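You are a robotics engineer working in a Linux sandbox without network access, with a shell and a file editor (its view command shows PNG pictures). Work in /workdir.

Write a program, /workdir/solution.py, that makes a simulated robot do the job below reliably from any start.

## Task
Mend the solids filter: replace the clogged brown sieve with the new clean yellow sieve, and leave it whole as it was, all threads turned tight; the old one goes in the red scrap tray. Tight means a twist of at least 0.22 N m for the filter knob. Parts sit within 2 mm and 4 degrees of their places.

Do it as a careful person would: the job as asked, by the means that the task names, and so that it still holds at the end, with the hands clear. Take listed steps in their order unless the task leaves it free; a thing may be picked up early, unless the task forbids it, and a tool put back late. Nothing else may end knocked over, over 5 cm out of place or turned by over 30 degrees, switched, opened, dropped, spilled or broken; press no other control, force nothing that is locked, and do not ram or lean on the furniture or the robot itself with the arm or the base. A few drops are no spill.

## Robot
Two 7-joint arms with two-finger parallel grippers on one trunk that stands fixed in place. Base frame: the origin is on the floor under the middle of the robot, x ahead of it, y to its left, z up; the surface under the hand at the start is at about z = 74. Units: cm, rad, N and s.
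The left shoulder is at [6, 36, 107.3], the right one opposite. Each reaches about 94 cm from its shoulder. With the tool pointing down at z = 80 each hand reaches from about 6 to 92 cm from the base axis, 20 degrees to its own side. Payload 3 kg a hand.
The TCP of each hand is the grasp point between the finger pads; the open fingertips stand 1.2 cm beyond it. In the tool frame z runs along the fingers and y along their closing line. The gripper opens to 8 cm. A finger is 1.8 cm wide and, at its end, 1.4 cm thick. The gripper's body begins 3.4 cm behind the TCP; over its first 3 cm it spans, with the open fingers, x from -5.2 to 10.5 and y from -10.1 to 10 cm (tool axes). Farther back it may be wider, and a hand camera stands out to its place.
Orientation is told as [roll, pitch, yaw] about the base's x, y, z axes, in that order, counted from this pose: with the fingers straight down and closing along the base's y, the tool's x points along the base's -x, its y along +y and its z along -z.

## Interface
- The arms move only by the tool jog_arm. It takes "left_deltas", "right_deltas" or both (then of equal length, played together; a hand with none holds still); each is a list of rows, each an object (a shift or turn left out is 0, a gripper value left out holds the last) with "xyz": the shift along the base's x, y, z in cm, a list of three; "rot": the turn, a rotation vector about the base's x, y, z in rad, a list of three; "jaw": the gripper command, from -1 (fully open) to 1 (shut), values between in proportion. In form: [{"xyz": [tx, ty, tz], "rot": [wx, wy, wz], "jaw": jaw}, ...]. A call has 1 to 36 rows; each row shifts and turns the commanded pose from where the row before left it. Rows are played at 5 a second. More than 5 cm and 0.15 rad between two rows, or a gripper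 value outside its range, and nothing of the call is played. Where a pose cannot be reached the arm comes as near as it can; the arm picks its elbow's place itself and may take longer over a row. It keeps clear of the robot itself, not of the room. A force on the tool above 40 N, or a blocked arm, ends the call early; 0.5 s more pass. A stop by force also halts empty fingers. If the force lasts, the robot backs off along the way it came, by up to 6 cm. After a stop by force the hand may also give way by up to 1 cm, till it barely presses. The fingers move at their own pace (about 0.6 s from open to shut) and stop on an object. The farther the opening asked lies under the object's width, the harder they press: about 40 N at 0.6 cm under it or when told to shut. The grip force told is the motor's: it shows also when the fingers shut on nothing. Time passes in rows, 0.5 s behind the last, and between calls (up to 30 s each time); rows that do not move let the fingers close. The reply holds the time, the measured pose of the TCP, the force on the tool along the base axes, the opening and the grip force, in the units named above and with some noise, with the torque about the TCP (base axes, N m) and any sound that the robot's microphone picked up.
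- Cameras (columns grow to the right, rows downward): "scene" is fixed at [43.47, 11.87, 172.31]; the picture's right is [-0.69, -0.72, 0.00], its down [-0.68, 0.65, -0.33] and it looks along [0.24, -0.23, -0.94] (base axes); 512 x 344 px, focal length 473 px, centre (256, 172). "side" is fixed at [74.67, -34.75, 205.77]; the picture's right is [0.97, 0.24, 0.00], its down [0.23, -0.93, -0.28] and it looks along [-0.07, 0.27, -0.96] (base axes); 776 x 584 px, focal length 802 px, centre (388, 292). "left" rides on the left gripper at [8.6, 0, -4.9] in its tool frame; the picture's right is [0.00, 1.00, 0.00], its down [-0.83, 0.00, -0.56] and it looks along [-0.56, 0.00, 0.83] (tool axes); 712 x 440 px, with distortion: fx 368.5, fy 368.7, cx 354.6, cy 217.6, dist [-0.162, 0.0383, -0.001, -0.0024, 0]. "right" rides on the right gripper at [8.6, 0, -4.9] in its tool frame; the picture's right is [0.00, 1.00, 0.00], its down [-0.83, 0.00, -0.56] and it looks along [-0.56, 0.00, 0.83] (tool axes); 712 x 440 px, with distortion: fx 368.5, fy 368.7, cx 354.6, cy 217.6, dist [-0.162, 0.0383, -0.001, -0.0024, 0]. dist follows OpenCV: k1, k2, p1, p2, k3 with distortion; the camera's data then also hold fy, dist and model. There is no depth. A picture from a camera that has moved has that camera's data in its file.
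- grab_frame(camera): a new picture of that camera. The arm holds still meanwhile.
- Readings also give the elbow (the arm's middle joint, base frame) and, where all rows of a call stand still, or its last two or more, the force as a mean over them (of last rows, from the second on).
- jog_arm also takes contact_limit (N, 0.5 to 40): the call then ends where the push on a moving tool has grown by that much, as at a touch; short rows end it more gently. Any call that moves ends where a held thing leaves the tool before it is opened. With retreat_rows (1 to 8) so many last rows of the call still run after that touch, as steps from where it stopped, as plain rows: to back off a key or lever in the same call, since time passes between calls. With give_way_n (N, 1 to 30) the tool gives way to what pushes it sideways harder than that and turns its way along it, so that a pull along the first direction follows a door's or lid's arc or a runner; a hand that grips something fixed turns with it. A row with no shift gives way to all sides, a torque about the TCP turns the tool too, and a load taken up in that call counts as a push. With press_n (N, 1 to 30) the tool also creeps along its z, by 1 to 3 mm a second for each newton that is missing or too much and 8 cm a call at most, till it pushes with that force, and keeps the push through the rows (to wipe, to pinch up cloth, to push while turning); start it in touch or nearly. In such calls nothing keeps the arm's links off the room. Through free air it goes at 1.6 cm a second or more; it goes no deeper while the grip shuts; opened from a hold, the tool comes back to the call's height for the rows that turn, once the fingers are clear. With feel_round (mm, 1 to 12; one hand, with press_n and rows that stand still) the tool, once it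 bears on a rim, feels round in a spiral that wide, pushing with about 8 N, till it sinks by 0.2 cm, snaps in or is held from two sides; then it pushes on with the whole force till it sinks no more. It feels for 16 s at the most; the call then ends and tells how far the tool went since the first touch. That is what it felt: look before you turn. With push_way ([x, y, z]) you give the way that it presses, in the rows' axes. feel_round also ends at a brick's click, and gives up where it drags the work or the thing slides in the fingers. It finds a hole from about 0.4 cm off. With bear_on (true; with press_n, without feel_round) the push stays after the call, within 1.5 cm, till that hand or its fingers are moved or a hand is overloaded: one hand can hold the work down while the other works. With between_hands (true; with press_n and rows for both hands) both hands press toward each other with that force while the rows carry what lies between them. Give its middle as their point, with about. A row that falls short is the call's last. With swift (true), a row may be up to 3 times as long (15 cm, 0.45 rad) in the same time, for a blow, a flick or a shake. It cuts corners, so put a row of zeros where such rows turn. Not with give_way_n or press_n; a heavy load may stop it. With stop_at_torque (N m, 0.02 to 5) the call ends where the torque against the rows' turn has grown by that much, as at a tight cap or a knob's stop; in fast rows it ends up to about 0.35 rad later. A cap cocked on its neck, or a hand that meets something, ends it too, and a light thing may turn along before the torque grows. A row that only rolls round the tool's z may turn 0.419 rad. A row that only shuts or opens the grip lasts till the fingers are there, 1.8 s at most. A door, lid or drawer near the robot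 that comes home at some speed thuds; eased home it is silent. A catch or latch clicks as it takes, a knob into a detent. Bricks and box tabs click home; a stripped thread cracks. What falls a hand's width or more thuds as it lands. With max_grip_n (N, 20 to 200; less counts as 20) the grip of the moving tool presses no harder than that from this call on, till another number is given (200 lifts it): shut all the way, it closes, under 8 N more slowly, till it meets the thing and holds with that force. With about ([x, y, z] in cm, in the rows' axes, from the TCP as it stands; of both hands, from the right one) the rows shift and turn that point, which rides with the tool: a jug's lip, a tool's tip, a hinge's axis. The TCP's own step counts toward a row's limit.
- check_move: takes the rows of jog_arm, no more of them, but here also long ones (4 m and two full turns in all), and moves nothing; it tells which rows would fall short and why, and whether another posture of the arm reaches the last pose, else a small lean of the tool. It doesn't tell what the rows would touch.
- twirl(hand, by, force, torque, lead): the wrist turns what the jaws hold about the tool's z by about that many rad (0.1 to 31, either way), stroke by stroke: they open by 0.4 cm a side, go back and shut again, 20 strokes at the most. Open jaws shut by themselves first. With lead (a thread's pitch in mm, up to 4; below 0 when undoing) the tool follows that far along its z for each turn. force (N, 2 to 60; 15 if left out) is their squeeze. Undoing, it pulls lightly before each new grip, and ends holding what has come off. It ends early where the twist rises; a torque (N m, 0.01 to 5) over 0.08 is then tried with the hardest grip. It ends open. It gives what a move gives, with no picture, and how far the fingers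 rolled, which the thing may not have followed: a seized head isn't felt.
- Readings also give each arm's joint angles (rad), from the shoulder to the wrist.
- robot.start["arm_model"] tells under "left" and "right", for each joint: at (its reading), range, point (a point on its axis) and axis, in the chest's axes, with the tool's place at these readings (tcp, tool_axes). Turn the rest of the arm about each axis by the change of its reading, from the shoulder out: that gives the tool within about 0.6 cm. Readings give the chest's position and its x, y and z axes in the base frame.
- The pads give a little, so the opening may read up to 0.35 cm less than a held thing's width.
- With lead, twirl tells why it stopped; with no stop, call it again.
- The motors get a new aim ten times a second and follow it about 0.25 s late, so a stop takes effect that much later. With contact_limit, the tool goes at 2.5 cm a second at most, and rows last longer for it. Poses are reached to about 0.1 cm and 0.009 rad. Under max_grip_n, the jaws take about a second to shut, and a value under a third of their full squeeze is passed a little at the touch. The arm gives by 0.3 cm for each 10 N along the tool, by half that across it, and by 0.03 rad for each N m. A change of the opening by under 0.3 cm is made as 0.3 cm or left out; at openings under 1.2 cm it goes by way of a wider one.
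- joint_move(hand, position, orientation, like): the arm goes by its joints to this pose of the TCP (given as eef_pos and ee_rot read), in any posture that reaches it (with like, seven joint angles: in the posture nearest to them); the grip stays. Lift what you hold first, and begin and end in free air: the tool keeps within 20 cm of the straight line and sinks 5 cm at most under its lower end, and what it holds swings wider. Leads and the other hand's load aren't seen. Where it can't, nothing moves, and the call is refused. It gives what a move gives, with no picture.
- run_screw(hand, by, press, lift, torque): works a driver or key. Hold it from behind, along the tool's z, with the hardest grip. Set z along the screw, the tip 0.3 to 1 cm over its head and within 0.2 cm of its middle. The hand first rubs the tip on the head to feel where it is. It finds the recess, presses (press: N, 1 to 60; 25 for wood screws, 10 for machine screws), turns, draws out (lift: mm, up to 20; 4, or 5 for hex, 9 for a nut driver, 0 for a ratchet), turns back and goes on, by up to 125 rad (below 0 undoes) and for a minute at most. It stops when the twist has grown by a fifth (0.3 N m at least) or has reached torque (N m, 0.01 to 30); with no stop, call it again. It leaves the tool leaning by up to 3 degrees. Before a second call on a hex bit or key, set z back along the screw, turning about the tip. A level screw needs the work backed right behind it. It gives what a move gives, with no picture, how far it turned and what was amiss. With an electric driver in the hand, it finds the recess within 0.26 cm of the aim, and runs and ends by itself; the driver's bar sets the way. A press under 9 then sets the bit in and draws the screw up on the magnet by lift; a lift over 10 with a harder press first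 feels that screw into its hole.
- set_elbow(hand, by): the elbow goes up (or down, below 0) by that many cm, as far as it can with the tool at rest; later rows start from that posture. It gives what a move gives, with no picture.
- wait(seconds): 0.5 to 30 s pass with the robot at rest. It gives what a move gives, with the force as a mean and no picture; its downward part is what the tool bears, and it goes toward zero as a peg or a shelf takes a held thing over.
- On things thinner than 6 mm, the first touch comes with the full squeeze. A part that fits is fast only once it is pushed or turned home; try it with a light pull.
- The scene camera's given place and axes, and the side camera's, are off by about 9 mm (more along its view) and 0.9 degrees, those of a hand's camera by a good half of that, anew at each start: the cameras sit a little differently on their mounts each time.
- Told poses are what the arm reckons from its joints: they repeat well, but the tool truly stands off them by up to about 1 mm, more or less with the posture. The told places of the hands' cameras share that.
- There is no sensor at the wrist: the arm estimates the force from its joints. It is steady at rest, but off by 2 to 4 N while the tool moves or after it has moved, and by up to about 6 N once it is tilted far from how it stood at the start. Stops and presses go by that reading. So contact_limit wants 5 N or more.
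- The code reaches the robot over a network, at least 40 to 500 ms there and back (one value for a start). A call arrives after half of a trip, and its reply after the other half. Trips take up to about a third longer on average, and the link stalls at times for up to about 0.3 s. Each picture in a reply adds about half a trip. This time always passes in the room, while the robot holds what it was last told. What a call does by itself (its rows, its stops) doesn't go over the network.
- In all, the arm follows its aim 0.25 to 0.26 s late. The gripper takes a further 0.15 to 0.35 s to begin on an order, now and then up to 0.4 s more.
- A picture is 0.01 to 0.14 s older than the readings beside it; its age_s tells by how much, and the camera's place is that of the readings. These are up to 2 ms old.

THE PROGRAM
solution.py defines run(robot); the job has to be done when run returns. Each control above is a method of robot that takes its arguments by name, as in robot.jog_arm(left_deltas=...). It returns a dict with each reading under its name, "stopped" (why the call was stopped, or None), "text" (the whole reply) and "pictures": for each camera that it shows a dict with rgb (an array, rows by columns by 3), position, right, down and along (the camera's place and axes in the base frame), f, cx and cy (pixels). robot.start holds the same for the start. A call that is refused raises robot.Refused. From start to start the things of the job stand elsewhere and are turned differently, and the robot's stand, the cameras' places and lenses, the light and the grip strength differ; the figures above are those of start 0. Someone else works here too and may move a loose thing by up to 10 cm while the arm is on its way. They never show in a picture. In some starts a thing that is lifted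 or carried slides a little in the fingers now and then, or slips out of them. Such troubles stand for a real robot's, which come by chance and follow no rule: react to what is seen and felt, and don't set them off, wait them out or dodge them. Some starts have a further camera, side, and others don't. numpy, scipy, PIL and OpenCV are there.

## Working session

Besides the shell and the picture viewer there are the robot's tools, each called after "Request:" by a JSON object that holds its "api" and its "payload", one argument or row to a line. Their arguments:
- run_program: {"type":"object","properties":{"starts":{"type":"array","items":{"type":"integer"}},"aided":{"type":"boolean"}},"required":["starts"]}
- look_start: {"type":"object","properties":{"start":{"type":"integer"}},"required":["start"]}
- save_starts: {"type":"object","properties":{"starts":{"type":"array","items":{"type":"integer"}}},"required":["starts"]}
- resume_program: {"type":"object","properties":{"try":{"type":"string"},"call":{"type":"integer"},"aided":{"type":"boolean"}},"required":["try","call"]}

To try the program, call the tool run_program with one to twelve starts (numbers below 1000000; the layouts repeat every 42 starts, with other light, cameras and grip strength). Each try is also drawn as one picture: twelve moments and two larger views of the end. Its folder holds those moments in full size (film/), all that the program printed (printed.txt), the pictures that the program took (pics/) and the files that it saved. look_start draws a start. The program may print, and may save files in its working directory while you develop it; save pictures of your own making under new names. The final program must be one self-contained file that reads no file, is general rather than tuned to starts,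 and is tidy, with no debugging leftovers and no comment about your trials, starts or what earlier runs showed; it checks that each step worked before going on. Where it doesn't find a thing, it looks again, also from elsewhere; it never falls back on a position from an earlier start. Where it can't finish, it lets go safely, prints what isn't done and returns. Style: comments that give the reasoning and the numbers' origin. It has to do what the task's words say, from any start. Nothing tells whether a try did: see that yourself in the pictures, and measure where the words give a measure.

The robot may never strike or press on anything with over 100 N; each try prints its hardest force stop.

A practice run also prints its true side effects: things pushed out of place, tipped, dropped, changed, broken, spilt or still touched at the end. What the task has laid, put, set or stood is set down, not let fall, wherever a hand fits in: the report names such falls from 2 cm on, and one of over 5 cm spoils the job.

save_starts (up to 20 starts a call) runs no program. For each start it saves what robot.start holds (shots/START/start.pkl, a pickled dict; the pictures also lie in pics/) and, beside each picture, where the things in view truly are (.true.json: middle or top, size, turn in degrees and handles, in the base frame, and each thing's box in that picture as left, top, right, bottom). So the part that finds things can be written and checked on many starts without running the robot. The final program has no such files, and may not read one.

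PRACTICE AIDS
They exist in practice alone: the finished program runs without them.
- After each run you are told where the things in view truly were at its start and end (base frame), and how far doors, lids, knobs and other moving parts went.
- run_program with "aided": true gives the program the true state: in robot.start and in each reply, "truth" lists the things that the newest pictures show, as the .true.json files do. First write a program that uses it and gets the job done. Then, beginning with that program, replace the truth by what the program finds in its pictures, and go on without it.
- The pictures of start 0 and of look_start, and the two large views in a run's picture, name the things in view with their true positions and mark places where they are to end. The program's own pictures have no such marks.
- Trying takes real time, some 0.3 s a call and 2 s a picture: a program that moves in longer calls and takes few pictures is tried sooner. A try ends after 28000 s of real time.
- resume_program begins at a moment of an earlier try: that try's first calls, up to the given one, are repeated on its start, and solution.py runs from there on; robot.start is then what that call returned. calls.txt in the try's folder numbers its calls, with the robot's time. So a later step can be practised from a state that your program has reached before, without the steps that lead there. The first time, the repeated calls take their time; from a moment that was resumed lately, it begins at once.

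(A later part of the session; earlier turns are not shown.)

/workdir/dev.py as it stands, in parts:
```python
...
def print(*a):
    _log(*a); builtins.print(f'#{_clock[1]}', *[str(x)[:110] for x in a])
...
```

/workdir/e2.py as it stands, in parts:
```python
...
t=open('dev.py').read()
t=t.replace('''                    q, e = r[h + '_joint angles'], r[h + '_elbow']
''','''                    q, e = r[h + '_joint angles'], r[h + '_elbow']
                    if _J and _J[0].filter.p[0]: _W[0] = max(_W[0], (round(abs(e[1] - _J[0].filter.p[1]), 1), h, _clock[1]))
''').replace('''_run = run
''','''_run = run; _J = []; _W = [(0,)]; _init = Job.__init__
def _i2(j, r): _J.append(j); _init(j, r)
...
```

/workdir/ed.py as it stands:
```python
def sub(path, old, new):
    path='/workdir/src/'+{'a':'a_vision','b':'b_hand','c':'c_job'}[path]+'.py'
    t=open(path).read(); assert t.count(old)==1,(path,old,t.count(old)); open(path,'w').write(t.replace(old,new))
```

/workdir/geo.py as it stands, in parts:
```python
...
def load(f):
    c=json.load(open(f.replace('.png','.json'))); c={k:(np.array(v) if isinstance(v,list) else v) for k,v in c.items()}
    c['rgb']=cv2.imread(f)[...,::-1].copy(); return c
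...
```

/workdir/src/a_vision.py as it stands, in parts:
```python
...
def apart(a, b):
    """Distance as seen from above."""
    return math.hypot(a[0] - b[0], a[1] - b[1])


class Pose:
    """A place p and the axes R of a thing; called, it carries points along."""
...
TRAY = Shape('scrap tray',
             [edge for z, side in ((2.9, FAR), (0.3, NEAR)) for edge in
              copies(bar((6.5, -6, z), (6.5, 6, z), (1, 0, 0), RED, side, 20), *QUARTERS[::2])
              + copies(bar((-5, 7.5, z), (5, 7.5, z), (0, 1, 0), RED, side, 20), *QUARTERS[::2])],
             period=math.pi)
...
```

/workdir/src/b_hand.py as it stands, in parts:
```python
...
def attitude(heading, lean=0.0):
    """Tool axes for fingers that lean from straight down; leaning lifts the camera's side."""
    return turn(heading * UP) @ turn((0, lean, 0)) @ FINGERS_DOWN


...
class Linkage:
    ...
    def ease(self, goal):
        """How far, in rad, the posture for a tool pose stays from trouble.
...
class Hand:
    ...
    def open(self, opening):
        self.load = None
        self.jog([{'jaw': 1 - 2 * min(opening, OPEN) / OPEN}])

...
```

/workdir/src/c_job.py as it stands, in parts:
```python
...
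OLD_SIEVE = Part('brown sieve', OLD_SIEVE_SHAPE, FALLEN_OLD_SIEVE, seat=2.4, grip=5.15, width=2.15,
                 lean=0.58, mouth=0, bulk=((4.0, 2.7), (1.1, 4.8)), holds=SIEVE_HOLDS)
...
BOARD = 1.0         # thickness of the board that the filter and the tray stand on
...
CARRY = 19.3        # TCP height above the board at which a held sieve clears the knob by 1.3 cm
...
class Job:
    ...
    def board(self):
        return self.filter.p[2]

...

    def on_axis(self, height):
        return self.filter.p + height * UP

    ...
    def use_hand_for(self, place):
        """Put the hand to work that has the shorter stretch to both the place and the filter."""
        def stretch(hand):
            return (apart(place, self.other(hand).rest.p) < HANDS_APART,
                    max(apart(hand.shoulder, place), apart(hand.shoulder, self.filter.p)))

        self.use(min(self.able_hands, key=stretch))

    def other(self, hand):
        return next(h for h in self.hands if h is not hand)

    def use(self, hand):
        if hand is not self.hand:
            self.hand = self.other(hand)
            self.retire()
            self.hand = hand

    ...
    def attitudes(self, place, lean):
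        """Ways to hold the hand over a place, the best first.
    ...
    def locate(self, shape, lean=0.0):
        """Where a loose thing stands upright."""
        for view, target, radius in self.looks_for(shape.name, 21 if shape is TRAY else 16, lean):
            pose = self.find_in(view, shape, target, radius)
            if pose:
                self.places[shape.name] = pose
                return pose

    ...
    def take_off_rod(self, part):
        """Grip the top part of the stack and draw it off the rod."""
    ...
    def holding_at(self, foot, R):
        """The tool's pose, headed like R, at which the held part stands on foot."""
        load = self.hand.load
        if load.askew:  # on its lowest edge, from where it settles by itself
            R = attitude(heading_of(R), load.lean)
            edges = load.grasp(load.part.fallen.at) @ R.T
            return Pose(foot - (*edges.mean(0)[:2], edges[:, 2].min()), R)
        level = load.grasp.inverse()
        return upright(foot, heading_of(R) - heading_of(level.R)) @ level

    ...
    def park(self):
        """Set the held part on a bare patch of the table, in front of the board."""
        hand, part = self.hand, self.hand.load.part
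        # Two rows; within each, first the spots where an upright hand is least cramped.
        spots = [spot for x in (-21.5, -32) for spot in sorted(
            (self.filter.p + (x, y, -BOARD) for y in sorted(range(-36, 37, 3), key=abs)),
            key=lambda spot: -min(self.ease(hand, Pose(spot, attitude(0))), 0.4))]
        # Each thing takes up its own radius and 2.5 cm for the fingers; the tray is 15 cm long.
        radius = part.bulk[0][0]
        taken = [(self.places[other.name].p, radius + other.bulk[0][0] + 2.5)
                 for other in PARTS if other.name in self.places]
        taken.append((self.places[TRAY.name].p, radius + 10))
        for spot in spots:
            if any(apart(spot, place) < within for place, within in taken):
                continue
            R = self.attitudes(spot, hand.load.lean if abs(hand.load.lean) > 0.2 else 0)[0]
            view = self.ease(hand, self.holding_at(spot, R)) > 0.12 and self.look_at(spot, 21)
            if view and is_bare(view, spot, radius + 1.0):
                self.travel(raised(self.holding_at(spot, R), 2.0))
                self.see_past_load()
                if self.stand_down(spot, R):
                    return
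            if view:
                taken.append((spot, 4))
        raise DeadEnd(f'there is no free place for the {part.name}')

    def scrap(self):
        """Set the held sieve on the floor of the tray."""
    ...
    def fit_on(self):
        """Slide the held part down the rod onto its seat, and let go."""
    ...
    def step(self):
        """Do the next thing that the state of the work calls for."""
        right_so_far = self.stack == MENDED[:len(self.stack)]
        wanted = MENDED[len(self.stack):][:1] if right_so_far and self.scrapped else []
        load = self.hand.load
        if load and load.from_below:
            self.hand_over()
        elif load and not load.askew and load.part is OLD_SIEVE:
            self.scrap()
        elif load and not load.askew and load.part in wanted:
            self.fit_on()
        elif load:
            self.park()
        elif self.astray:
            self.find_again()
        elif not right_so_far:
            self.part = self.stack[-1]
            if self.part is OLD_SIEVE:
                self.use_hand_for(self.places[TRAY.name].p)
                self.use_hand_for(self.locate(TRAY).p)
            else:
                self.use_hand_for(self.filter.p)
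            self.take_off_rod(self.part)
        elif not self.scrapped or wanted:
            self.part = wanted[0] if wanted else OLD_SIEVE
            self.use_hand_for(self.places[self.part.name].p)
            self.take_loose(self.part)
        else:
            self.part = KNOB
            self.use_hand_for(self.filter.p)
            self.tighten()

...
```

```bash
cd /workdir && cat src/b_hand.py; cat src/dev.py 2>/dev/null || cat dev.py; cat mk.sh; ls runs | tail -30
```

```text
# --------------------------------------------------------------------- hands

FINGERS_DOWN = np.diag([-1.0, 1.0, -1.0])
OPEN = 8.0
SQUEEZE = 30       # ample for these light parts, and for the knob's twist
ROW_SHIFT = 4.5    # just under the limits of a row: 5 cm, 0.15 rad, 0.419 rad in a pure roll
ROW_TURN = 0.145
ROW_ROLL = 0.41
AT_EASE = 0.55     # with this margin in its posture, the arm follows a straight way calmly


class Load(namedtuple('Load', 'part width grasp askew')):
    """A held part. grasp: its pose in tool axes; askew: it is not held in the usual way."""

    @property
    def from_below(self):
        return self.grasp.R[2, 2] > 0.6

    @property
    def lean(self):
        """The hand's lean for setting the part down: upright, as far as the table allows."""
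        if not self.askew or self.from_below:
            return self.part.lean
        return np.clip(math.atan2(self.grasp.R[0, 2], -self.grasp.R[2, 2]), -0.3, 0.65)


def attitude(heading, lean=0.0):
    """Tool axes for fingers that lean from straight down; leaning lifts the camera's side."""
    return turn(heading * UP) @ turn((0, lean, 0)) @ FINGERS_DOWN


def heading_of(R):
    return math.atan2(-R[0, 1], R[1, 1])


def swing_between(a, b):
    """The shortest turn vector that takes direction a to direction b."""
    axis = np.cross(a, b)
    return axis * math.atan2(np.linalg.norm(axis), a @ b) / (np.linalg.norm(axis) + 1e-12)


def roll_between(a, b):
    """The roll about z that is left from axes a to axes b after that swing."""
    return Pose((0, 0, 0), (turn(swing_between(a[:, 2], b[:, 2])) @ a).T @ b).yaw


def camera_axes(picture):
    return turn(turn_vector(np.stack([picture[k] for k in ('right', 'down', 'along')], 1)))


def raised(pose, by):
    return Pose(pose.p + by * UP, pose.R)


def backed(tool, by):
    return Pose(tool.p - by * tool.R[:, 2], tool.R)


def hand_hull(opening):
    """Points about 1 cm apart through the fingers, palm, cable box and camera."""
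    boxes = [((-0.9, 0.9), (opening / 2, opening / 2 + 1.4), (-1.0, 1.2)),
             ((-1.0, 1.0), (opening / 2, opening / 2 + 2.8), (-3.4, -1.0)),
             ((-2.0, 2.0), (0, 10.2), (-6.4, -3.4)),
             ((-3.5, 3.5), (0, 10.2), (-12.0, -6.4)),
             ((-5.2, 10.5), (0, 3.0), (-9.0, -3.4))]
    half = np.concatenate([
        np.stack(np.meshgrid(*(np.linspace(a, b, math.ceil(b - a) + 1) for a, b in box)), -1)
        .reshape(-1, 3) for box in boxes])
    return np.concatenate([half @ mirror for mirror in BOTH_FINGERS])


class Linkage:
    """An arm's seven joints, to foresee its posture."""

    def __init__(self, model, chest):
        self.at, self.axes, self.range = (np.array(model[key]) for key in ('at', 'axis', 'range'))
        self.points = np.add(model['point'], chest)
        tool_axes = turn(turn_vector(np.transpose(model['tool_axes'])))
        self.tool = Pose(np.add(model['tcp'], chest), tool_axes)
        self.wrist_sense = np.sign(self.axes[6] @ self.tool.R[:, 2])

    def posture(self, goal):
        """The joint angles for a tool pose with the elbow up (third joint at 0), or None."""
        angles, middle = self.at.copy(), self.range[6].mean()
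        angles[6] += self.wrist_sense * roll_between(self.tool.R, goal.R)
        for _ in range(40):  # damped Newton steps; 30 cm weigh as much as 1 rad
            link, lines = Pose((0, 0, 0)), []
            for point, axis, R in zip(self.points, self.axes,
                                      turn(self.axes * (angles - self.at)[:, None])):
                lines.append((link(point), link.R @ axis))
                link = link @ Pose(point - R @ point, R)
            tool, (points, axes) = link @ self.tool, np.transpose(lines, (1, 0, 2))
            miss = np.r_[(goal.p - tool.p) / 30, turn_vector(goal.R @ tool.R.T), -angles[2]]
            if np.linalg.norm(miss) < 0.003:
                return np.r_[angles[:6], middle + wrap(angles[6] - middle)]
            slope = np.c_[np.cross(axes, tool.p - points) / 30, axes, np.arange(7) == 2]
            step = np.linalg.solve(slope @ slope.T + 1e-3 * np.eye(7), slope @ miss)
            angles += step / max(1, np.abs(step).max() / 0.4)
        return None

    def ease(self, goal):
        """How far, in rad, the posture for a tool pose stays from trouble.

        With the hand in line with the forearm (sixth joint at 0), the wrist flips
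        and throws the elbow out towards the side wall. The elbow is straight at 0.47.
        A joint's end is no trouble till it is reached, so it counts 0.3 rad less.
        """
        angles = self.posture(goal)
        if angles is None:
            return -1.0
        ends = np.minimum(angles - self.range[:, 0], self.range[:, 1] - angles).min()
        return min(angles[5], angles[3] - 0.47, ends + 0.3 if ends > 0 else ends)


class Hand:
    """One arm with its gripper and camera."""

    def __init__(self, robot, name):
        self.robot, self.name, self.reading = robot, name, robot.start
        self.arm = Linkage(robot.start['arm_model'][name], robot.start['chest position'])
        self.shoulder = self.arm.points[0]
        self.side = np.sign(self.shoulder[1])
        self.rest = Pose(self.shoulder * (1, 0.85, 1) + (25, 0, 3), attitude(0))
        self.load = None
        self.calibrated = False
        self.knocks = 0  # how often the arm has run into something

        # The camera sits up to 1.5 cm off its told seat; the pads show how.
        picture = robot.start['pictures'][name]
        self.mount = self.pose.inverse() @ Pose(picture['position'], camera_axes(picture))
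        self.told_axes = self.mount.R
        self.view = View(picture, self.pose, self.opening, self.mount)
        self.mount = self.view.mount = mount_by_pads(self.view)

    @property
    def pose(self):
        R = Rotation.from_euler('xyz', self.reading[self.name + '_ee_rot']).as_matrix()
        return Pose(self.reading[self.name + '_eef_pos'], R @ FINGERS_DOWN)

    @property
    def opening(self):
        return self.reading[self.name + '_grip_width']

    @property
    def borne(self):
        """The downward force on the tool."""
        return -self.reading[self.name + '_ft_force'][2]

    @property
    def roll_room(self):
        """The least and the greatest roll about the tool's z that the wrist has left."""
        angle = self.reading[self.name + '_joint angles'][6]
        return np.sort((self.arm.range[6] - angle) * self.arm.wrist_sense)

    def facing(self, place):
        """The heading at which a lean brings the wrist towards the shoulder."""
        return math.atan2(self.shoulder[1] - place[1], self.shoulder[0] - place[0])

    def note(self, reading):
        """Keep a reply; returns why its call was stopped, if it was."""
        self.reading, text = reading, reading['text']
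        self.knocks += 'leant on' in text or 'passed its limit' in text
        if self.load and (self.opening < self.load.width - 0.6 or 'left the tool' in text):
            name, self.load = self.load.part.name, None
            raise Setback(f'the {name} has slipped out of the fingers')
        return reading['stopped']

    def jog(self, rows, **options):
        for first in range(0, len(rows), 36):
            deltas = {self.name + '_deltas': rows[first:first + 36]}
            stopped = self.note(self.robot.jog_arm(**deltas, **options))
            if stopped:
                return stopped
        return None

    def rows_to(self, goal, step=ROW_SHIFT):
        """A straight way to the goal, rolling the way round that the wrist allows."""
        start = self.pose
        swing, roll = swing_between(start.R[:, 2], goal.R[:, 2]), roll_between(start.R, goal.R)
        if abs(roll) > 0.5:
            middle = self.roll_room.mean()
            roll = middle + wrap(roll - middle)
        shift = goal.p - start.p
        count = max(1, math.ceil(np.linalg.norm(shift) / step),
                    math.ceil((np.linalg.norm(swing) + abs(roll)) / ROW_TURN))
        axes = [turn(swing * t) @ start.R @ turn(roll * t * UP)
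                for t in np.linspace(0, 1, count + 1)]
        return [{'xyz': (shift / count).tolist(), 'rot': turn_vector(b @ a.T).tolist()}
                for a, b in zip(axes, axes[1:])]

    def reaches(self, goal, rise=0.0):
        """Whether the arm gets to the goal by way of a point so far above it."""
        rows = self.rows_to(raised(goal, rise), 15)[:35] + [{'xyz': [0, 0, -rise]}]
        return 'fall short' not in self.robot.check_move(**{self.name + '_deltas': rows})['text']

    def go(self, goal, step=ROW_SHIFT, opening=None):
        """A move through free air, which has to arrive."""
        for _ in range(2):
            rows = self.rows_to(goal, step)
            if opening is not None:
                rows[0]['jaw'] = 1 - 2 * opening / OPEN
            self.arrive(self.jog(rows))
            if self.is_at(goal):
                return
        raise Setback(f'the {self.name} hand does not reach {goal.p.round(1)}')

    def swing_to(self, goal):
        """Go by the joints, ending with the elbow up; returns whether there was a way.

        On straight ways the elbow wanders, and a side wall may be only 10 cm
        from the shoulder. The tool may sink by 5 cm on the way.
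        """
        angles = self.arm.posture(goal)
        if angles is None:
            return False
        orientation = Rotation.from_matrix(goal.R @ FINGERS_DOWN).as_euler('xyz')
        try:
            reply = self.robot.joint_move(hand=self.name, position=goal.p.tolist(),
                                          orientation=orientation.tolist(), like=angles.tolist())
        except self.robot.Refused:
            return False
        self.arrive(self.note(reply))
        return True

    def arrive(self, stopped):
        if stopped:
            raise Setback(f'the {self.name} hand was stopped on its way: {stopped}')

    def is_at(self, goal):
        miss = self.pose.inverse() @ goal
        return np.linalg.norm(miss.p) < 0.6 and np.linalg.norm(turn_vector(miss.R)) < 0.05

    def line_up(self, goal, within=0.06):
        """Get onto the goal more closely than the arm's usual 0.1 cm.

        The arm ignores the smallest steps, so each correction rides on a short hop.
        """
        self.go(goal, 2.0)
        for _ in range(4):
            shift, twist = goal.p - self.pose.p, turn_vector(goal.R @ self.pose.R.T)
            if np.linalg.norm(shift[:2]) < within and np.linalg.norm(twist) < 0.01:
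                return
            self.jog([{'xyz': (0.8 * shift + 0.3 * UP).tolist(), 'rot': (0.8 * twist).tolist()},
                      {'xyz': [0, 0, -0.3]}])

    def feel(self, shift, step, force):
        """A straight move that ends at a touch; returns whether it touched.

        The arm stops 0.25 s late and gives 0.03 cm per N, so each 0.1 cm of a
        step adds about 4 N to the touch.
        """
        count = max(1, math.ceil(np.linalg.norm(shift) / step))
        return bool(self.jog([{'xyz': (shift / count).tolist()}] * count, contact_limit=force))

    def feel_to(self, z, step, force):
        return self.feel((z - self.pose.p[2]) * UP, step, force)

    def press(self, force, **options):
        """Push straight down for a moment."""
        self.jog([{}] * 5, press_n=force, push_way=[0, 0, -1], **options)

    def roll(self, angle):
        """Turn about the tool's z; positive is clockwise, seen from above."""
        count = max(1, math.ceil(abs(angle) / ROW_ROLL))
        self.jog([{'rot': (self.pose.R[:, 2] * angle / count).tolist()}] * count)

    def shut(self):
        self.jog([{'jaw': 1}], max_grip_n=SQUEEZE)

    def open(self, opening):
        self.load = None
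        self.jog([{'jaw': 1 - 2 * min(opening, OPEN) / OPEN}])

    def look(self):
        """A picture once the arm has settled."""
        self.note(self.robot.wait(seconds=0.5))
        picture = self.robot.grab_frame(camera=self.name)['pictures'][self.name]
        # The camera's axes are told more finely than the tool's.
        tool = Pose(self.pose.p, camera_axes(picture) @ self.told_axes.T)
        self.view = View(picture, tool, self.opening, self.mount)
        return self.view


# ======== development logging (not part of the final program) ========
import pickle, time, functools
np.set_printoptions(precision=3, suppress=True, linewidth=200)
_H = {}
def _fmt(v):
    if isinstance(v, Pose): return f'<{v.p.round(2)} y{v.yaw:.3f} t{v.tilt:.3f}>'
    if isinstance(v, Fit): return f'{_fmt(v.pose)} s{v.support:.2f}'
    if isinstance(v, (Part, Shape, Hand)): return v.name
    if isinstance(v, View): return f'view{getattr(v, "n", "")}'
    if isinstance(v, float): return f'{v:.2f}'
    if isinstance(v, np.ndarray): return str(v.round(2)).replace('\n', '') if v.size < 10 else f'{len(v)}x{v.mean(0).round(1)}'
    if isinstance(v, Job): return ''
    if isinstance(v, (list, tuple)): return '[' + ','.join(_fmt(x) for x in v) + ']'
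    return str(v)[:150]
_depth = [0]; _clock = [0, 0]
import builtins
def _log(*a):
    with open('log.txt', 'a') as f: builtins.print(f'{_clock[0]:6.1f} #{_clock[1]:<4d}' + ' ' * _depth[0], *a, file=f)
def print(*a):
    _log(*a); builtins.print(f'#{_clock[1]}', *[str(x)[:110] for x in a])
def _trace(owner, name, enter=True, extra=None):
    f = getattr(owner, name, None) if owner else globals().get(name)
    if f is None: return
    @functools.wraps(f)
    def g(*a, **k):
        if enter: _log('>', name, *map(_fmt, a[1:] if owner else a))
        _depth[0] += 1
        try: r = f(*a, **k)
        finally: _depth[0] -= 1
        if not enter: _log(name, *map(_fmt, a[1:] if owner else a), '->', _fmt(r), extra(*a) if extra else '')
        return r
    if owner: setattr(owner, name, g)
    else: globals()[name] = g
def _state(h, *a):
    r = h.reading; n = h.name
    return f"| at {r[n + '_eef_pos']} {r[n + '_ee_rot']} F{r[n + '_ft_force']} T{r[n + '_wrist_torque']} w{r[n + '_grip_width']}"
for _n in 'survey calibrate sight_filter locate take_loose take_off_rod draw_off park scrap thread_on fit_on unscrew tighten retire find_again back_off leave locate_fallen take_anyhow hand_over'.split(): _trace(Job, _n)
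_say = print
for _n in 'seated close_on stand_down comes_free find_in inspect'.split(): _trace(Job, _n, False)
for _n in 'line_up feel shut press swing_to'.split(): _trace(Hand, _n, False, _state)
for _n in 'search is_bare search_fallen'.split(): _trace(None, _n, False)
_trace(Job, 'see_past_load', False, lambda j: (lambda h: f'grasp {h.load.grasp.p.round(3)} part {_fmt(h.pose @ h.load.grasp)} up {(h.pose @ h.load.grasp).R[:2, 2]} s{_last[-3:]}')(j.hand))
_last = [0]; _fit = fit
def fit(*a, **k):
    r = _fit(*a, **k); _last.append(round(float(r.support), 2))
    if len(a) > 5: _log('calib', _fmt(r), len(a[0]), a[0][0].mount.p)
    return r
_reaches = Hand.reaches
def _r2(h, *a):
    r = _reaches(h, *a)
    if not r: _log('unreachable', h.name, _fmt(a[0]), heading_of(a[0].R), _txt[0][:200])
    return r
Hand.reaches = _r2
_look = Hand.look; _txt = ['']
def _l2(h):
    v = _look(h); v.n = _clock[1]
    with open('views.pkl', 'ab') as f: pickle.dump((v.n, h.name, v.tool.p, v.tool.R, v.opening, v.mount.p, v.mount.R, h.load and (h.load.part.name, h.load.grasp.p, h.load.grasp.R)), f)
    return v
Hand.look = _l2
class _Spy:
    def __init__(s, robot): s._r = robot; s.start = robot.start; s.Refused = robot.Refused; s._seen = {}
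    def __getattr__(s, name):
        f = getattr(s._r, name)
        def g(**k):
            _clock[1] += 1
            try: r = f(**k)
            except s.Refused as e: _log('!! refused', name, str(e)[:80], k.get('position')); raise
            _clock[0] = r.get('clock', _clock[0]); _txt[0] = r['text']
            known = ('clock', 'left_', 'right_', 'chest', 'left joints', 'right joints')
            if name not in ('check_move', 'grab_frame'):
                odd = [l for l in r['text'].split('\n') if not l.startswith(known) and 'changed by as much as was asked' not in l and not l.startswith(('hardest press', 'stops so far'))]
                if odd: _log('!!', name, odd)
            if name in ('jog_arm', 'twirl', 'joint_move', 'set_elbow'):
                for h in ('left', 'right'):
                    q, e = r[h + '_joint angles'], r[h + '_elbow']
                    if _J and _J[0].filter.p[0]: _W[0] = max(_W[0], (round(abs(e[1] - _J[0].filter.p[1]), 1), h, _clock[1]))
                    if (q[5] < .25 or abs(q[4]) > 1.7 or abs(e[1]) > 43 or abs(q[2]) > .8) and s._seen.get(h) != round(q[4], 1): _log('POSTURE', h, q, e, r[h + '_eef_pos'])
                    s._seen[h] = round(q[4], 1)
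            if name == 'grab_frame':
                for t in r.get('truth', []):
                    now = (t.get('centre'), t.get('yaw'), t.get('tilt'))
                    if s._seen.get(t['name']) != now and now[0] and t['name'] not in ('leaflet', 'work board'): _log('   TRUE', t['name'], *now)
                    s._seen[t['name']] = now
            return r
        return g
_run = run; _J = []; _W = [(0,)]; _init = Job.__init__
def _i2(j, r): _J.append(j); _init(j, r)
Job.__init__ = _i2
def run(robot):
    t0 = time.time(); _run(_Spy(robot)); print('real s', round(time.time() - t0), 'sim s', _clock[0], 'elbow', _W[0])
#!/bin/bash
cd /workdir; cat src/a_vision.py src/b_hand.py src/c_job.py "$@" dev.py > solution.py; python3 -m py_compile solution.py
028_start315
028_start316
028_start317
028_start318
029_start311
029_start314
029_start315
029_start316
029_start320
029_start321
029_start322
030_start330
030_start331
030_start332
030_start333
030_start334
030_start335
031_start1000
031_start1001
031_start1002
031_start1003
031_start1004
031_start1005
031_start1006
031_start1007
031_start1008
031_start1009
031_start1010
031_start1011
032_start1007
```

```bash
cd /workdir && grep -n "" runs/031_start1007/log.txt | sed -n '1,400p' | awk -F'#' '{print}' | grep -nE "#(2[89][0-9]|3[0-5][0-9]) " | cut -c1-260 | head -90; cat t33.py; cat runs/031_start1007/printed.txt | tail -30
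```

```text
# offline: which park spots and which looks come out in each layout
import pickle, numpy as np, types
exec(open('src/a_vision.py').read()+open('src/b_hand.py').read()+open('src/c_job.py').read())
st=pickle.load(open('shots/1/start.pkl','rb'))
job=Job(types.SimpleNamespace(start=st))
for h in job.hands: h.calibrated=True
job.retire=lambda:None
for x in(63.1,68.1,73.1,78.1):
  for y in(-11.5,-6.5,-1.5,3.5):
    job.filter=Pose((x,y,75)); job.places={TRAY.name:Pose((x-2.5,y-23.5,75))}
    job.use_hand_for(job.filter.p); h=job.hand; out=[]
    job.look_at=lambda *a:True; is_bare=lambda *a:True; job.travel=lambda *a:None; job.see_past_load=lambda:None
    def sd(spot,R):
        job.places[h.load.part.name]=Pose(spot); t=job.holding_at(spot,R)
        job.use_hand_for(spot); out.append(f"({spot[0]:.0f},{spot[1]:.1f}) e{job.ease(h,t):.2f} d{apart(spot,job.other(h).rest.p):.0f}{job.hand.name[0]}"); job.hand=h; return True
    job.stand_down=sd
    for p in(KNOB,LID,BAFFLE,NEW_SIEVE):
        t=grip_on(p,Pose((0,0,0)),attitude(0,p.lean)); h.load=Load(p,p.width,t.inverse(),False)
        try: job.park()
        except Setback as e: out.append('NONE')
    h.load=None
    print(x,y,h.name,*out)
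Setback: the right hand does not reach [78.   3.4 91.1].
Setback: the right hand does not reach [78.   3.4 90.6].
Setback: the right hand does not reach [78.   3.4 90.6].
Setback: the right hand does not reach [78.   3.4 90.6].
Setback: the right hand does not reach [78.   3.4 90.6].
Setback: the right hand does not reach [78.   3.4 90.6].
Setback: the right hand does not reach [78.   3.4 90.6].
Setback: the right hand does not reach [78.   3.4 90.6].
Setback: the right hand does not reach [78.   3.4 90.6].
Setback: the right hand does not reach [78.   3.4 90.6].
Setback: the right hand does not reach [78.   3.4 90.6].
Setback: the right hand does not reach [78.   3.4 90.6].
Setback: the right hand does not reach [78.   3.4 90.6].
Setback: the right hand does not reach [78.   3.4 90.6].
Setback: the right hand does not reach [78.   3.4 90.6].
Setback: the right hand does not reach [78.   3.4 90.6].
Setback: the right hand does not reach [78.   3.4 90.6].
Setback: the right hand does not reach [78.   3.4 90.6].
Setback: the right hand does not reach [78.   3.4 90.6].
Setback: the right hand does not reach [78.   3.4 90.6].
Not done: the baffle is not fitted; the lid is not fitted; the knob is not fitted; the knob is not tight.grep: runs/031_start1007/log.txt: No such file or directory
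```

```bash
cd /workdir && ls runs/031_start1007/ && ls runs/031_start1007/pics | grep -E "^(29|30|31|32|33)" ; sed -n 295,335p runs/031_start1007/calls.txt | cut -c1-200
```

```text
calls.txt
film
film.png
pics
printed.txt
solution.py
293_left.json
293_left.png
299_left.json
299_left.png
304_left.json
304_left.png
308_left.json
308_left.png
314_left.json
314_left.png
322_right.json
322_right.png
295 478.1 s jog_arm
296 479.1 s jog_arm
297 480.2 s jog_arm
298 481.2 s jog_arm
299 482.2 s jog_arm
300 483.6 s jog_arm
301 484.7 s jog_arm
302 485.7 s jog_arm
303 486.8 s jog_arm
304 487.8 s jog_arm
305 489.6 s jog_arm
306 490.9 s jog_arm
307 491.9 s jog_arm
308 492.9 s jog_arm
309 494.0 s jog_arm
310 495.4 s jog_arm
311 496.5 s jog_arm
312 497.6 s jog_arm
313 498.6 s jog_arm
314 499.7 s jog_arm
315 501.3 s jog_arm
316 502.4 s jog_arm
317 503.5 s jog_arm
318 504.5 s jog_arm
319 505.6 s jog_arm
320 507.1 s jog_arm
321 508.2 s jog_arm
322 509.3 s jog_arm
323 510.9 s jog_arm
324 511.9 s jog_arm
325 513.0 s jog_arm
326 514.2 s jog_arm
327 515.3 s jog_arm
328 516.3 s jog_arm
329 517.4 s jog_arm
330 518.4 s jog_arm
331 520.2 s jog_arm
332 521.2 s jog_arm
333 522.3 s jog_arm
334 523.5 s jog_arm
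335 524.6 s jog_arm
```

```bash
cd /workdir && python3 -c "
from PIL import Image
import json
fs=['293_left','299_left','304_left','308_left','314_left','322_right']
im=Image.new('RGB',(712*3//1,440*2))
for k,f in enumerate(fs):
    im.paste(Image.open(f'runs/031_start1007/pics/{f}.png').convert('RGB'),((k%3)*712,(k//3)*440))
    print(f,json.load(open(f'runs/031_start1007/pics/{f}.json'))['position'])
im.resize((1602,660)).save('/tmp/m1007.png')
"
```

```text
293_left [77.24, 2.95, 100.55]
299_left [47.01, -20.59, 94.81]
304_left [48.1, -20.5, 84.59]
308_left [47.09, -20.67, 94.78]
314_left [58.42, -15.41, 109.59]
322_right [38.77, -22.8, 84.59]
```

View /tmp/m1007.png

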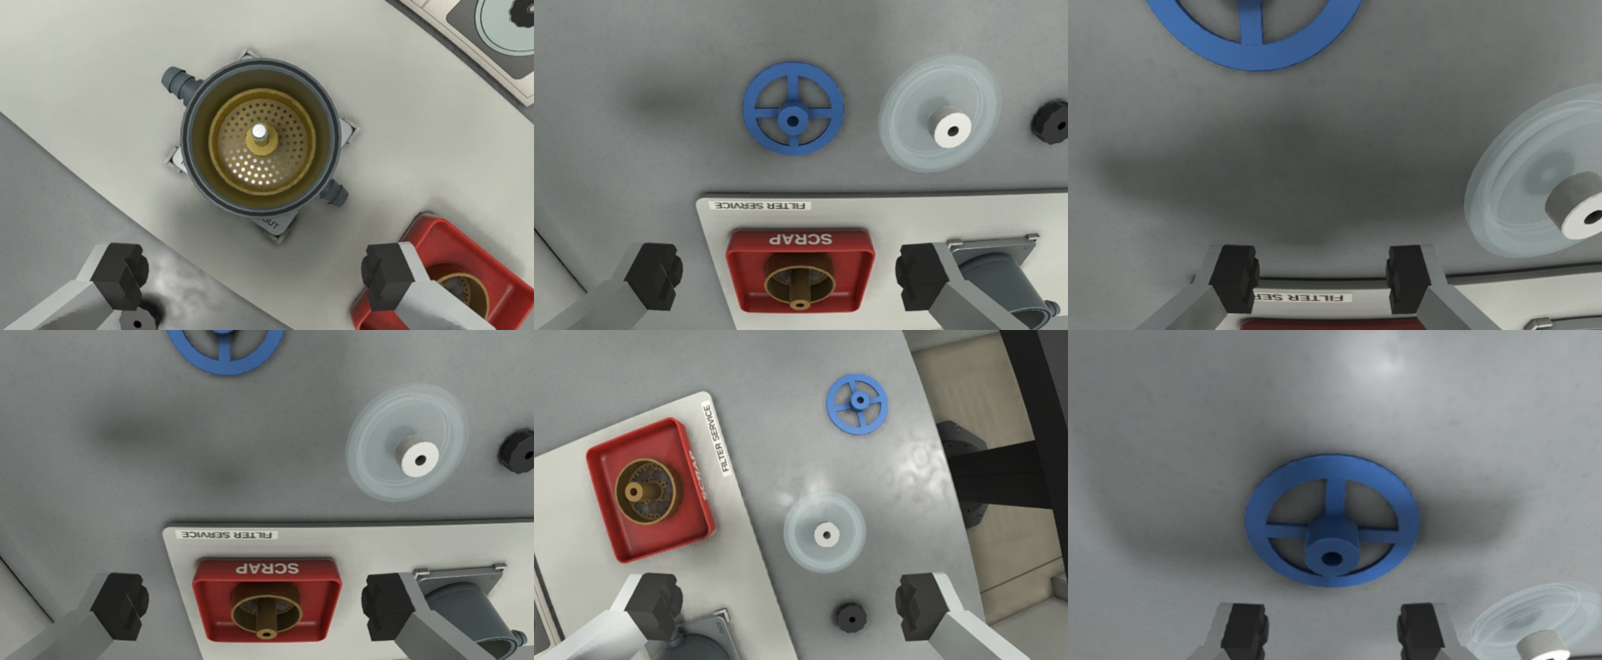

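```bash
cd /workdir && cat > t34.py <<'EOF'
# offline: ease of either hand over the rod / the tray, upright and leaning
import pickle, numpy as np, types
exec(open('src/a_vision.py').read()+open('src/b_hand.py').read()+open('src/c_job.py').read())
st=pickle.load(open('shots/1/start.pkl','rb'))
job=Job(types.SimpleNamespace(start=st))
for h in job.hands: h.calibrated=True
job.retire=lambda:None
for x in(63.1,68.1,73.1,78.1):
  for y in(-11.5,-6.5,-1.5,3.5):
    job.filter=Pose((x,y,75)); tray=np.array((x-2.5,y-23.5,75))
    out=[]
    for h in job.hands:
        job.hand=h
        for nm,goal,lean in (('rod',job.filter.p,0),('rodL',job.filter.p,.58),('tray',tray,.58)):
            R=job.attitudes(goal,lean)[0]
            e=[job.ease(h,Pose((*goal[:2],75+z),R)) for z in (5,9.4,CARRY)]
            out.append(f"{h.name[0]}-{nm} "+'/'.join(f'{v:.2f}' for v in e))
    print(x,y,' | '.join(out))
EOF
python3 t34.py; python3 - <<'EOF'
import json,glob
import numpy as np
rows=[]
for f in sorted(glob.glob('/workdir/shots/*/pics/*scene*.true.json'))[:60]:
    d=json.load(open(f))
    d=d if isinstance(d,list) else d.get('things',d)
    rows.append((f.split('/')[3],[(t['name'][:12],np.round(t.get('centre',t.get('middle',[0,0]))[:2],0).tolist()) for t in d if any(k in t['name'] for k in ('tray','yellow','knob'))]))
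for r in rows[:8]: print(r)
EOF
```

```text
63.1 -11.5 l-rod 0.83/0.86/0.83 | l-rodL 0.68/0.71/0.82 | l-tray -1.00/-1.00/-1.00 | r-rod 0.59/0.66/0.86 | r-rodL 0.56/0.59/0.69 | r-tray 0.66/0.70/0.83
63.1 -6.5 l-rod 0.79/0.85/1.02 | l-rodL 0.64/0.67/0.78 | l-tray 0.32/0.40/0.39 | r-rod 0.63/0.70/0.89 | r-rodL 0.58/0.60/0.71 | r-tray 0.66/0.70/0.83
63.1 -1.5 l-rod 0.72/0.79/0.96 | l-rodL 0.61/0.64/0.74 | l-tray 0.53/0.59/0.62 | r-rod 0.68/0.75/0.93 | r-rodL 0.59/0.62/0.73 | r-tray 0.67/0.71/0.83
63.1 3.5 l-rod 0.66/0.73/0.91 | l-rodL 0.59/0.62/0.72 | l-tray 0.75/0.78/0.78 | r-rod 0.75/0.81/0.98 | r-rodL 0.62/0.65/0.76 | r-tray 0.68/0.72/0.84
68.1 -11.5 l-rod 0.50/0.53/0.49 | l-rodL 0.75/0.78/0.88 | l-tray -1.00/-1.00/-1.00 | r-rod 0.68/0.75/0.93 | r-rodL 0.59/0.63/0.73 | r-tray 0.70/0.74/0.86
68.1 -6.5 l-rod 0.77/0.79/0.76 | l-rodL 0.69/0.73/0.83 | l-tray 0.16/0.34/0.44 | r-rod 0.73/0.80/0.97 | r-rodL 0.61/0.65/0.75 | r-tray 0.70/0.74/0.86
68.1 -1.5 l-rod 0.83/0.89/0.94 | l-rodL 0.66/0.69/0.79 | l-tray 0.50/0.53/0.63 | r-rod 0.79/0.85/1.02 | r-rodL 0.64/0.67/0.77 | r-tray 0.70/0.74/0.87
68.1 3.5 l-rod 0.76/0.83/1.00 | l-rodL 0.63/0.66/0.76 | l-tray 0.61/0.64/0.74 | r-rod 0.86/0.90/0.87 | r-rodL 0.67/0.70/0.81 | r-tray 0.56/0.59/0.69
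73.1 -11.5 l-rod -1.00/-1.00/-1.00 | l-rodL 0.62/0.65/0.75 | l-tray -1.00/-1.00/-1.00 | r-rod 0.80/0.86/1.00 | r-rodL 0.64/0.68/0.78 | r-tray 0.58/0.61/0.71
73.1 -6.5 l-rod 0.35/0.38/0.32 | l-rodL 0.73/0.77/0.80 | l-tray -1.00/-1.00/-1.00 | r-rod 0.85/0.91/0.89 | r-rodL 0.67/0.70/0.80 | r-tray 0.58/0.61/0.71
73.1 -1.5 l-rod 0.64/0.66/0.62 | l-rodL 0.72/0.75/0.86 | l-tray 0.18/0.34/0.46 | r-rod 0.75/0.77/0.74 | r-rodL 0.70/0.73/0.83 | r-tray 0.58/0.62/0.72
73.1 3.5 l-rod 0.81/0.83/0.81 | l-rodL 0.68/0.72/0.82 | l-tray 0.51/0.54/0.64 | r-rod 0.53/0.57/0.53 | r-rodL 0.74/0.77/0.88 | r-tray 0.59/0.63/0.73
78.1 -11.5 l-rod -1.00/-1.00/-1.00 | l-rodL 0.41/0.50/0.57 | l-tray -1.00/-1.00/-1.00 | r-rod 0.70/0.72/0.68 | r-rodL 0.71/0.74/0.84 | r-tray 0.62/0.66/0.76
78.1 -6.5 l-rod -1.00/-1.00/-1.00 | l-rodL 0.54/0.61/0.65 | l-tray -1.00/-1.00/-1.00 | r-rod 0.53/0.57/0.52 | r-rodL 0.74/0.77/0.87 | r-tray 0.62/0.66/0.76
78.1 -1.5 l-rod -1.00/-1.00/-1.00 | l-rodL 0.59/0.64/0.67 | l-tray -1.00/-1.00/-1.00 | r-rod 0.24/0.30/0.22 | r-rodL 0.69/0.74/0.77 | r-tray 0.63/0.66/0.77
78.1 3.5 l-rod 0.39/0.43/0.37 | l-rodL 0.75/0.79/0.83 | l-tray -1.00/-1.00/-1.00 | r-rod -1.00/-1.00/-1.00 | r-rodL 0.62/0.65/0.75 | r-tray 0.64/0.68/0.78
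('0', [('clean yellow', [58.0, 18.0]), ('filter knob', [68.0, -2.0]), ('red scrap tr', [66.0, -25.0])])
('1', [('clean yellow', [53.0, 15.0]), ('filter knob', [63.0, -2.0]), ('red scrap tr', [61.0, -25.0])])
('10', [('clean yellow', [80.0, 16.0]), ('filter knob', [78.0, -6.0]), ('red scrap tr', [76.0, -30.0])])
('11', [('clean yellow', [56.0, 7.0]), ('filter knob', [68.0, -6.0]), ('red scrap tr', [66.0, -30.0])])
('12', [('clean yellow', [65.0, 19.0]), ('filter knob', [63.0, -6.0]), ('red scrap tr', [61.0, -30.0])])
('13', [('clean yellow', [69.0, 30.0]), ('filter knob', [68.0, -2.0]), ('red scrap tr', [66.0, -25.0])])
('14', [('clean yellow', [67.0, 19.0]), ('filter knob', [78.0, -2.0]), ('red scrap tr', [76.0, -25.0])])
('15', [('clean yellow', [73.0, 12.0]), ('filter knob', [78.0, -6.0]), ('red scrap tr', [76.0, -30.0])])
```

```bash
cd /workdir && cat > /tmp/e1.py <<'EOF'
import sys; sys.path.insert(0,'/workdir')
from ed import sub
sub('c','''    def on_axis(self, height):
''','''    @property
    def goal(self):
        """Where the part being worked on belongs."""
        return self.places[TRAY.name].p if self.part is OLD_SIEVE else self.filter.p

    @property
    def nearer_hand(self):
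        return min(self.able_hands, key=lambda hand: apart(hand.shoulder, self.goal))

    def on_axis(self, height):
''')
sub('c','''both the place and the filter."""''','''both the place and the goal."""''')
sub('c','''apart(hand.shoulder, self.filter.p)))

        self.use(min(self.able_hands, key=stretch))
''','''apart(hand.shoulder, self.goal)))

        self.use(min(self.able_hands, key=stretch))

    def gets_to_goal(self):
        """Whether the hand at work is to deliver its load, rather than put it by for the other."""
        R = self.attitudes(self.goal, self.hand.load.part.lean)[0]
        above = Pose((*self.goal[:2], self.board + CARRY), R)
        return self.hand is self.nearer_hand or self.ease(self.hand, above) > 0.3
''')
sub('c','''        """Set the held part on a bare patch of the table, in front of the board."""
        hand, part = self.hand, self.hand.load.part
        # Two rows; within each, first the spots where an upright hand is least cramped.
        spots = [spot for x in (-21.5, -32) for spot in sorted(
            (self.filter.p + (x, y, -BOARD) for y in sorted(range(-36, 37, 3), key=abs)),
            key=lambda spot: -min(self.ease(hand, Pose(spot, attitude(0))), 0.4))]
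''','''        """Set the held part on a bare patch of the table, in front of the board."""
        hand, part = self.hand, self.hand.load.part

        def comfort(spot):
            """Of an upright hand, for the one that sets down and the one that will take up."""
            return min(0.4, *(self.ease(h, Pose(spot, attitude(0)))
                              for h in {hand, self.nearer_hand}))

        # Two rows; within each, the least cramped spots first. Those out of reach come last.
        spots = [self.filter.p + (x, y, -BOARD)
                 for x in (-21.5, -32) for y in sorted(range(-36, 37, 3), key=abs)]
        spots.sort(key=lambda spot: ((ease := comfort(spot)) < 0.12, -spot[0], -ease))
''')
sub('c','''        elif load and not load.askew and load.part is OLD_SIEVE:
            self.scrap()
        elif load and not load.askew and load.part in wanted:
            self.fit_on()
        elif load:
''','''        elif ready and load.part is OLD_SIEVE:
            self.scrap()
        elif ready and load.part in wanted:
            self.fit_on()
        elif load:
''')
sub('c','''        load = self.hand.load
        if load and load.from_below:''','''        load = self.hand.load
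        ready = load and not load.askew and self.gets_to_goal()
        if load and load.from_below:''')
sub('c','''            if self.part is OLD_SIEVE:
                self.use_hand_for(self.places[TRAY.name].p)
                self.use_hand_for(self.locate(TRAY).p)
            else:
                self.use_hand_for(self.filter.p)
            self.take_off_rod(self.part)
''','''            if self.part is OLD_SIEVE:
                self.locate(TRAY)
            self.use_hand_for(self.filter.p)
            self.take_off_rod(self.part)
''')
EOF
python3 /tmp/e1.py && python3 --version && python3 t33.py > /tmp/new33.txt; mkdir -p /tmp/old && cp -r src_v5 /tmp/old/src && cp t33.py /tmp/old && ln -sfn /workdir/shots /tmp/old/shots && (cd /tmp/old && python3 t33.py > /tmp/old33.txt); diff /tmp/old33.txt /tmp/new33.txt; cat /tmp/new33.txt
```

```text
Python 3.13.15
1,5c1,5
< 63.1 -11.5 right (42,9.5) e0.43 d24r (42,-2.5) e0.29 d35r (42,-14.5) e0.14 d46r (42,-47.5) e0.59 d79r
< 63.1 -6.5 right (42,8.5) e0.41 d24r (42,-3.5) e0.28 d36r (42,-15.5) e0.13 d47r (42,-27.5) e0.66 d59r
< 63.1 -1.5 right (42,10.5) e0.44 d23r (42,-1.5) e0.31 d34r (42,-13.5) e0.15 d45r (42,-25.5) e0.59 d57r
< 63.1 3.5 left (42,-8.5) e0.41 d25l (42,3.5) e0.28 d36l (42,15.5) e0.13 d47l (42,27.5) e0.66 d59l
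< 68.1 -11.5 right (47,6.5) e0.45 d29r (47,-5.5) e0.33 d39r (47,-17.5) e0.20 d51r (47,-47.5) e0.60 d80r
---
> 63.1 -11.5 right (42,9.5) e0.43 d24r (42,-2.5) e0.29 d35r (31,6.5) e0.28 d24r (42,-14.5) e0.59 d46r
> 63.1 -6.5 right (42,8.5) e0.41 d24r (42,-3.5) e0.28 d36r (31,8.5) e0.31 d22r (42,-15.5) e0.59 d47r
> 63.1 -1.5 right (42,10.5) e0.44 d23r (42,-1.5) e0.31 d34r (31,7.5) e0.30 d23r (42,-13.5) e0.60 d45r
> 63.1 3.5 left (42,-8.5) e0.41 d25l (42,3.5) e0.28 d36l (31,-8.5) e0.31 d22l (42,15.5) e0.60 d47l
> 68.1 -11.5 right (47,6.5) e0.45 d29r (47,-5.5) e0.33 d39r (47,-17.5) e0.20 d51r (36,6.5) e0.64 d25r
7c7
< 68.1 -1.5 right (47,7.5) e0.46 d28r (47,-4.5) e0.34 d38r (47,-16.5) e0.20 d50r (47,-28.5) e0.60 d61r
---
> 68.1 -1.5 right (47,7.5) e0.46 d28r (47,-4.5) e0.34 d38r (47,-16.5) e0.20 d50r (36,7.5) e0.64 d24r
63.1 -11.5 right (42,9.5) e0.43 d24r (42,-2.5) e0.29 d35r (31,6.5) e0.28 d24r (42,-14.5) e0.59 d46r
63.1 -6.5 right (42,8.5) e0.41 d24r (42,-3.5) e0.28 d36r (31,8.5) e0.31 d22r (42,-15.5) e0.59 d47r
63.1 -1.5 right (42,10.5) e0.44 d23r (42,-1.5) e0.31 d34r (31,7.5) e0.30 d23r (42,-13.5) e0.60 d45r
63.1 3.5 left (42,-8.5) e0.41 d25l (42,3.5) e0.28 d36l (31,-8.5) e0.31 d22l (42,15.5) e0.60 d47l
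68.1 -11.5 right (47,6.5) e0.45 d29r (47,-5.5) e0.33 d39r (47,-17.5) e0.20 d51r (36,6.5) e0.64 d25r
68.1 -6.5 right (47,5.5) e0.43 d30r (47,-6.5) e0.32 d40r (47,14.5) e0.59 d22r (47,-18.5) e0.60 d52r
68.1 -1.5 right (47,7.5) e0.46 d28r (47,-4.5) e0.34 d38r (47,-16.5) e0.20 d50r (36,7.5) e0.64 d24r
68.1 3.5 left (47,-5.5) e0.43 d30l (47,6.5) e0.32 d40l (47,-14.5) e0.59 d22l (47,18.5) e0.60 d52l
73.1 -11.5 right (52,0.5) e0.44 d36r (52,12.5) e0.64 d27r (52,-8.5) e0.35 d44r (52,-20.5) e0.62 d55r
73.1 -6.5 right (52,-0.5) e0.43 d37r (52,11.5) e0.62 d28r (52,-9.5) e0.34 d45r (52,-21.5) e0.62 d56r
73.1 -1.5 right (52,1.5) e0.45 d36r (52,13.5) e0.66 d27r (52,-7.5) e0.36 d43r (52,-19.5) e0.62 d54r
73.1 3.5 left (52,0.5) e0.43 d37l (52,-11.5) e0.62 d28l (52,9.5) e0.34 d45l (52,21.5) e0.62 d56l
78.1 -11.5 right (57,-8.5) e0.42 d47r (57,3.5) e0.59 d37r (57,15.5) e0.77 d30r (57,-17.5) e0.65 d54r
78.1 -6.5 right (57,-6.5) e0.44 d45r (57,5.5) e0.61 d36r (57,17.5) e0.82 d29r (57,-15.5) e0.65 d53r
78.1 -1.5 right (57,-1.5) e0.50 d41r (57,10.5) e0.69 d33r (57,22.5) e0.54 d27r (57,-10.5) e0.67 d48r
78.1 3.5 left (57,3.5) e0.47 d43l (57,-8.5) e0.66 d34l (57,-20.5) e0.68 d28l (57,12.5) e0.66 d50l
```

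```bash
cd /workdir && python3 - <<'EOF'
from ed import sub
sub('c','''        spots.sort(key=lambda spot: ((ease := comfort(spot)) < 0.12, -spot[0], -ease))
''','''        spots.sort(key=lambda spot: (comfort(spot) < 0, -spot[0], -comfort(spot)))
''')
EOF
time python3 t33.py > /tmp/new33.txt; diff /tmp/old33.txt /tmp/new33.txt; grep -n "322\|32[3-9]\|33[0-9]" runs/031_start1007/calls.txt | head -3; grep -c . runs/031_start1007/calls.txt; grep grab runs/031_start1007/calls.txt | tail -8; ls runs/031_start1007/pics | sort -n | tail -30 | tr '\n' ' '
```

```text
2c2
< 63.1 -6.5 right (42,8.5) e0.41 d24r (42,-3.5) e0.28 d36r (42,-15.5) e0.13 d47r (42,-27.5) e0.66 d59r
---
> 63.1 -6.5 right (42,8.5) e0.41 d24r (42,-3.5) e0.28 d36r (42,-15.5) e0.13 d47r (31,8.5) e0.63 d22r
4c4
< 63.1 3.5 left (42,-8.5) e0.41 d25l (42,3.5) e0.28 d36l (42,15.5) e0.13 d47l (42,27.5) e0.66 d59l
---
> 63.1 3.5 left (42,-8.5) e0.41 d25l (42,3.5) e0.28 d36l (42,15.5) e0.13 d47l (31,-8.5) e0.63 d22l
197:197 322.3 s jog_arm
198:198 324.4 s jog_arm
199:199 326.3 s jog_arm
352
252 412.8 s grab_frame
258 422.4 s grab_frame
262 427.5 s grab_frame
266 431.4 s grab_frame
272 439.8 s grab_frame
279 451.7 s grab_frame
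341 531.3 s grab_frame
344 535.1 s grab_frame
219_right.json 219_right.png 225_right.json 225_right.png 242_right.json 242_right.png 254_right.json 254_right.png 263_left.json 263_left.png 269_left.json 269_left.png 279_left.json 279_left.png 293_left.json 293_left.png 299_left.json 299_left.png 304_left.json 304_left.png 308_left.json 308_left.png 314_left.json 314_left.png 322_right.json 322_right.png 387_right.json 387_right.png 390_right.json 390_right.png 
real	0m9.999s
user	0m9.858s
sys	0m0.054s
```

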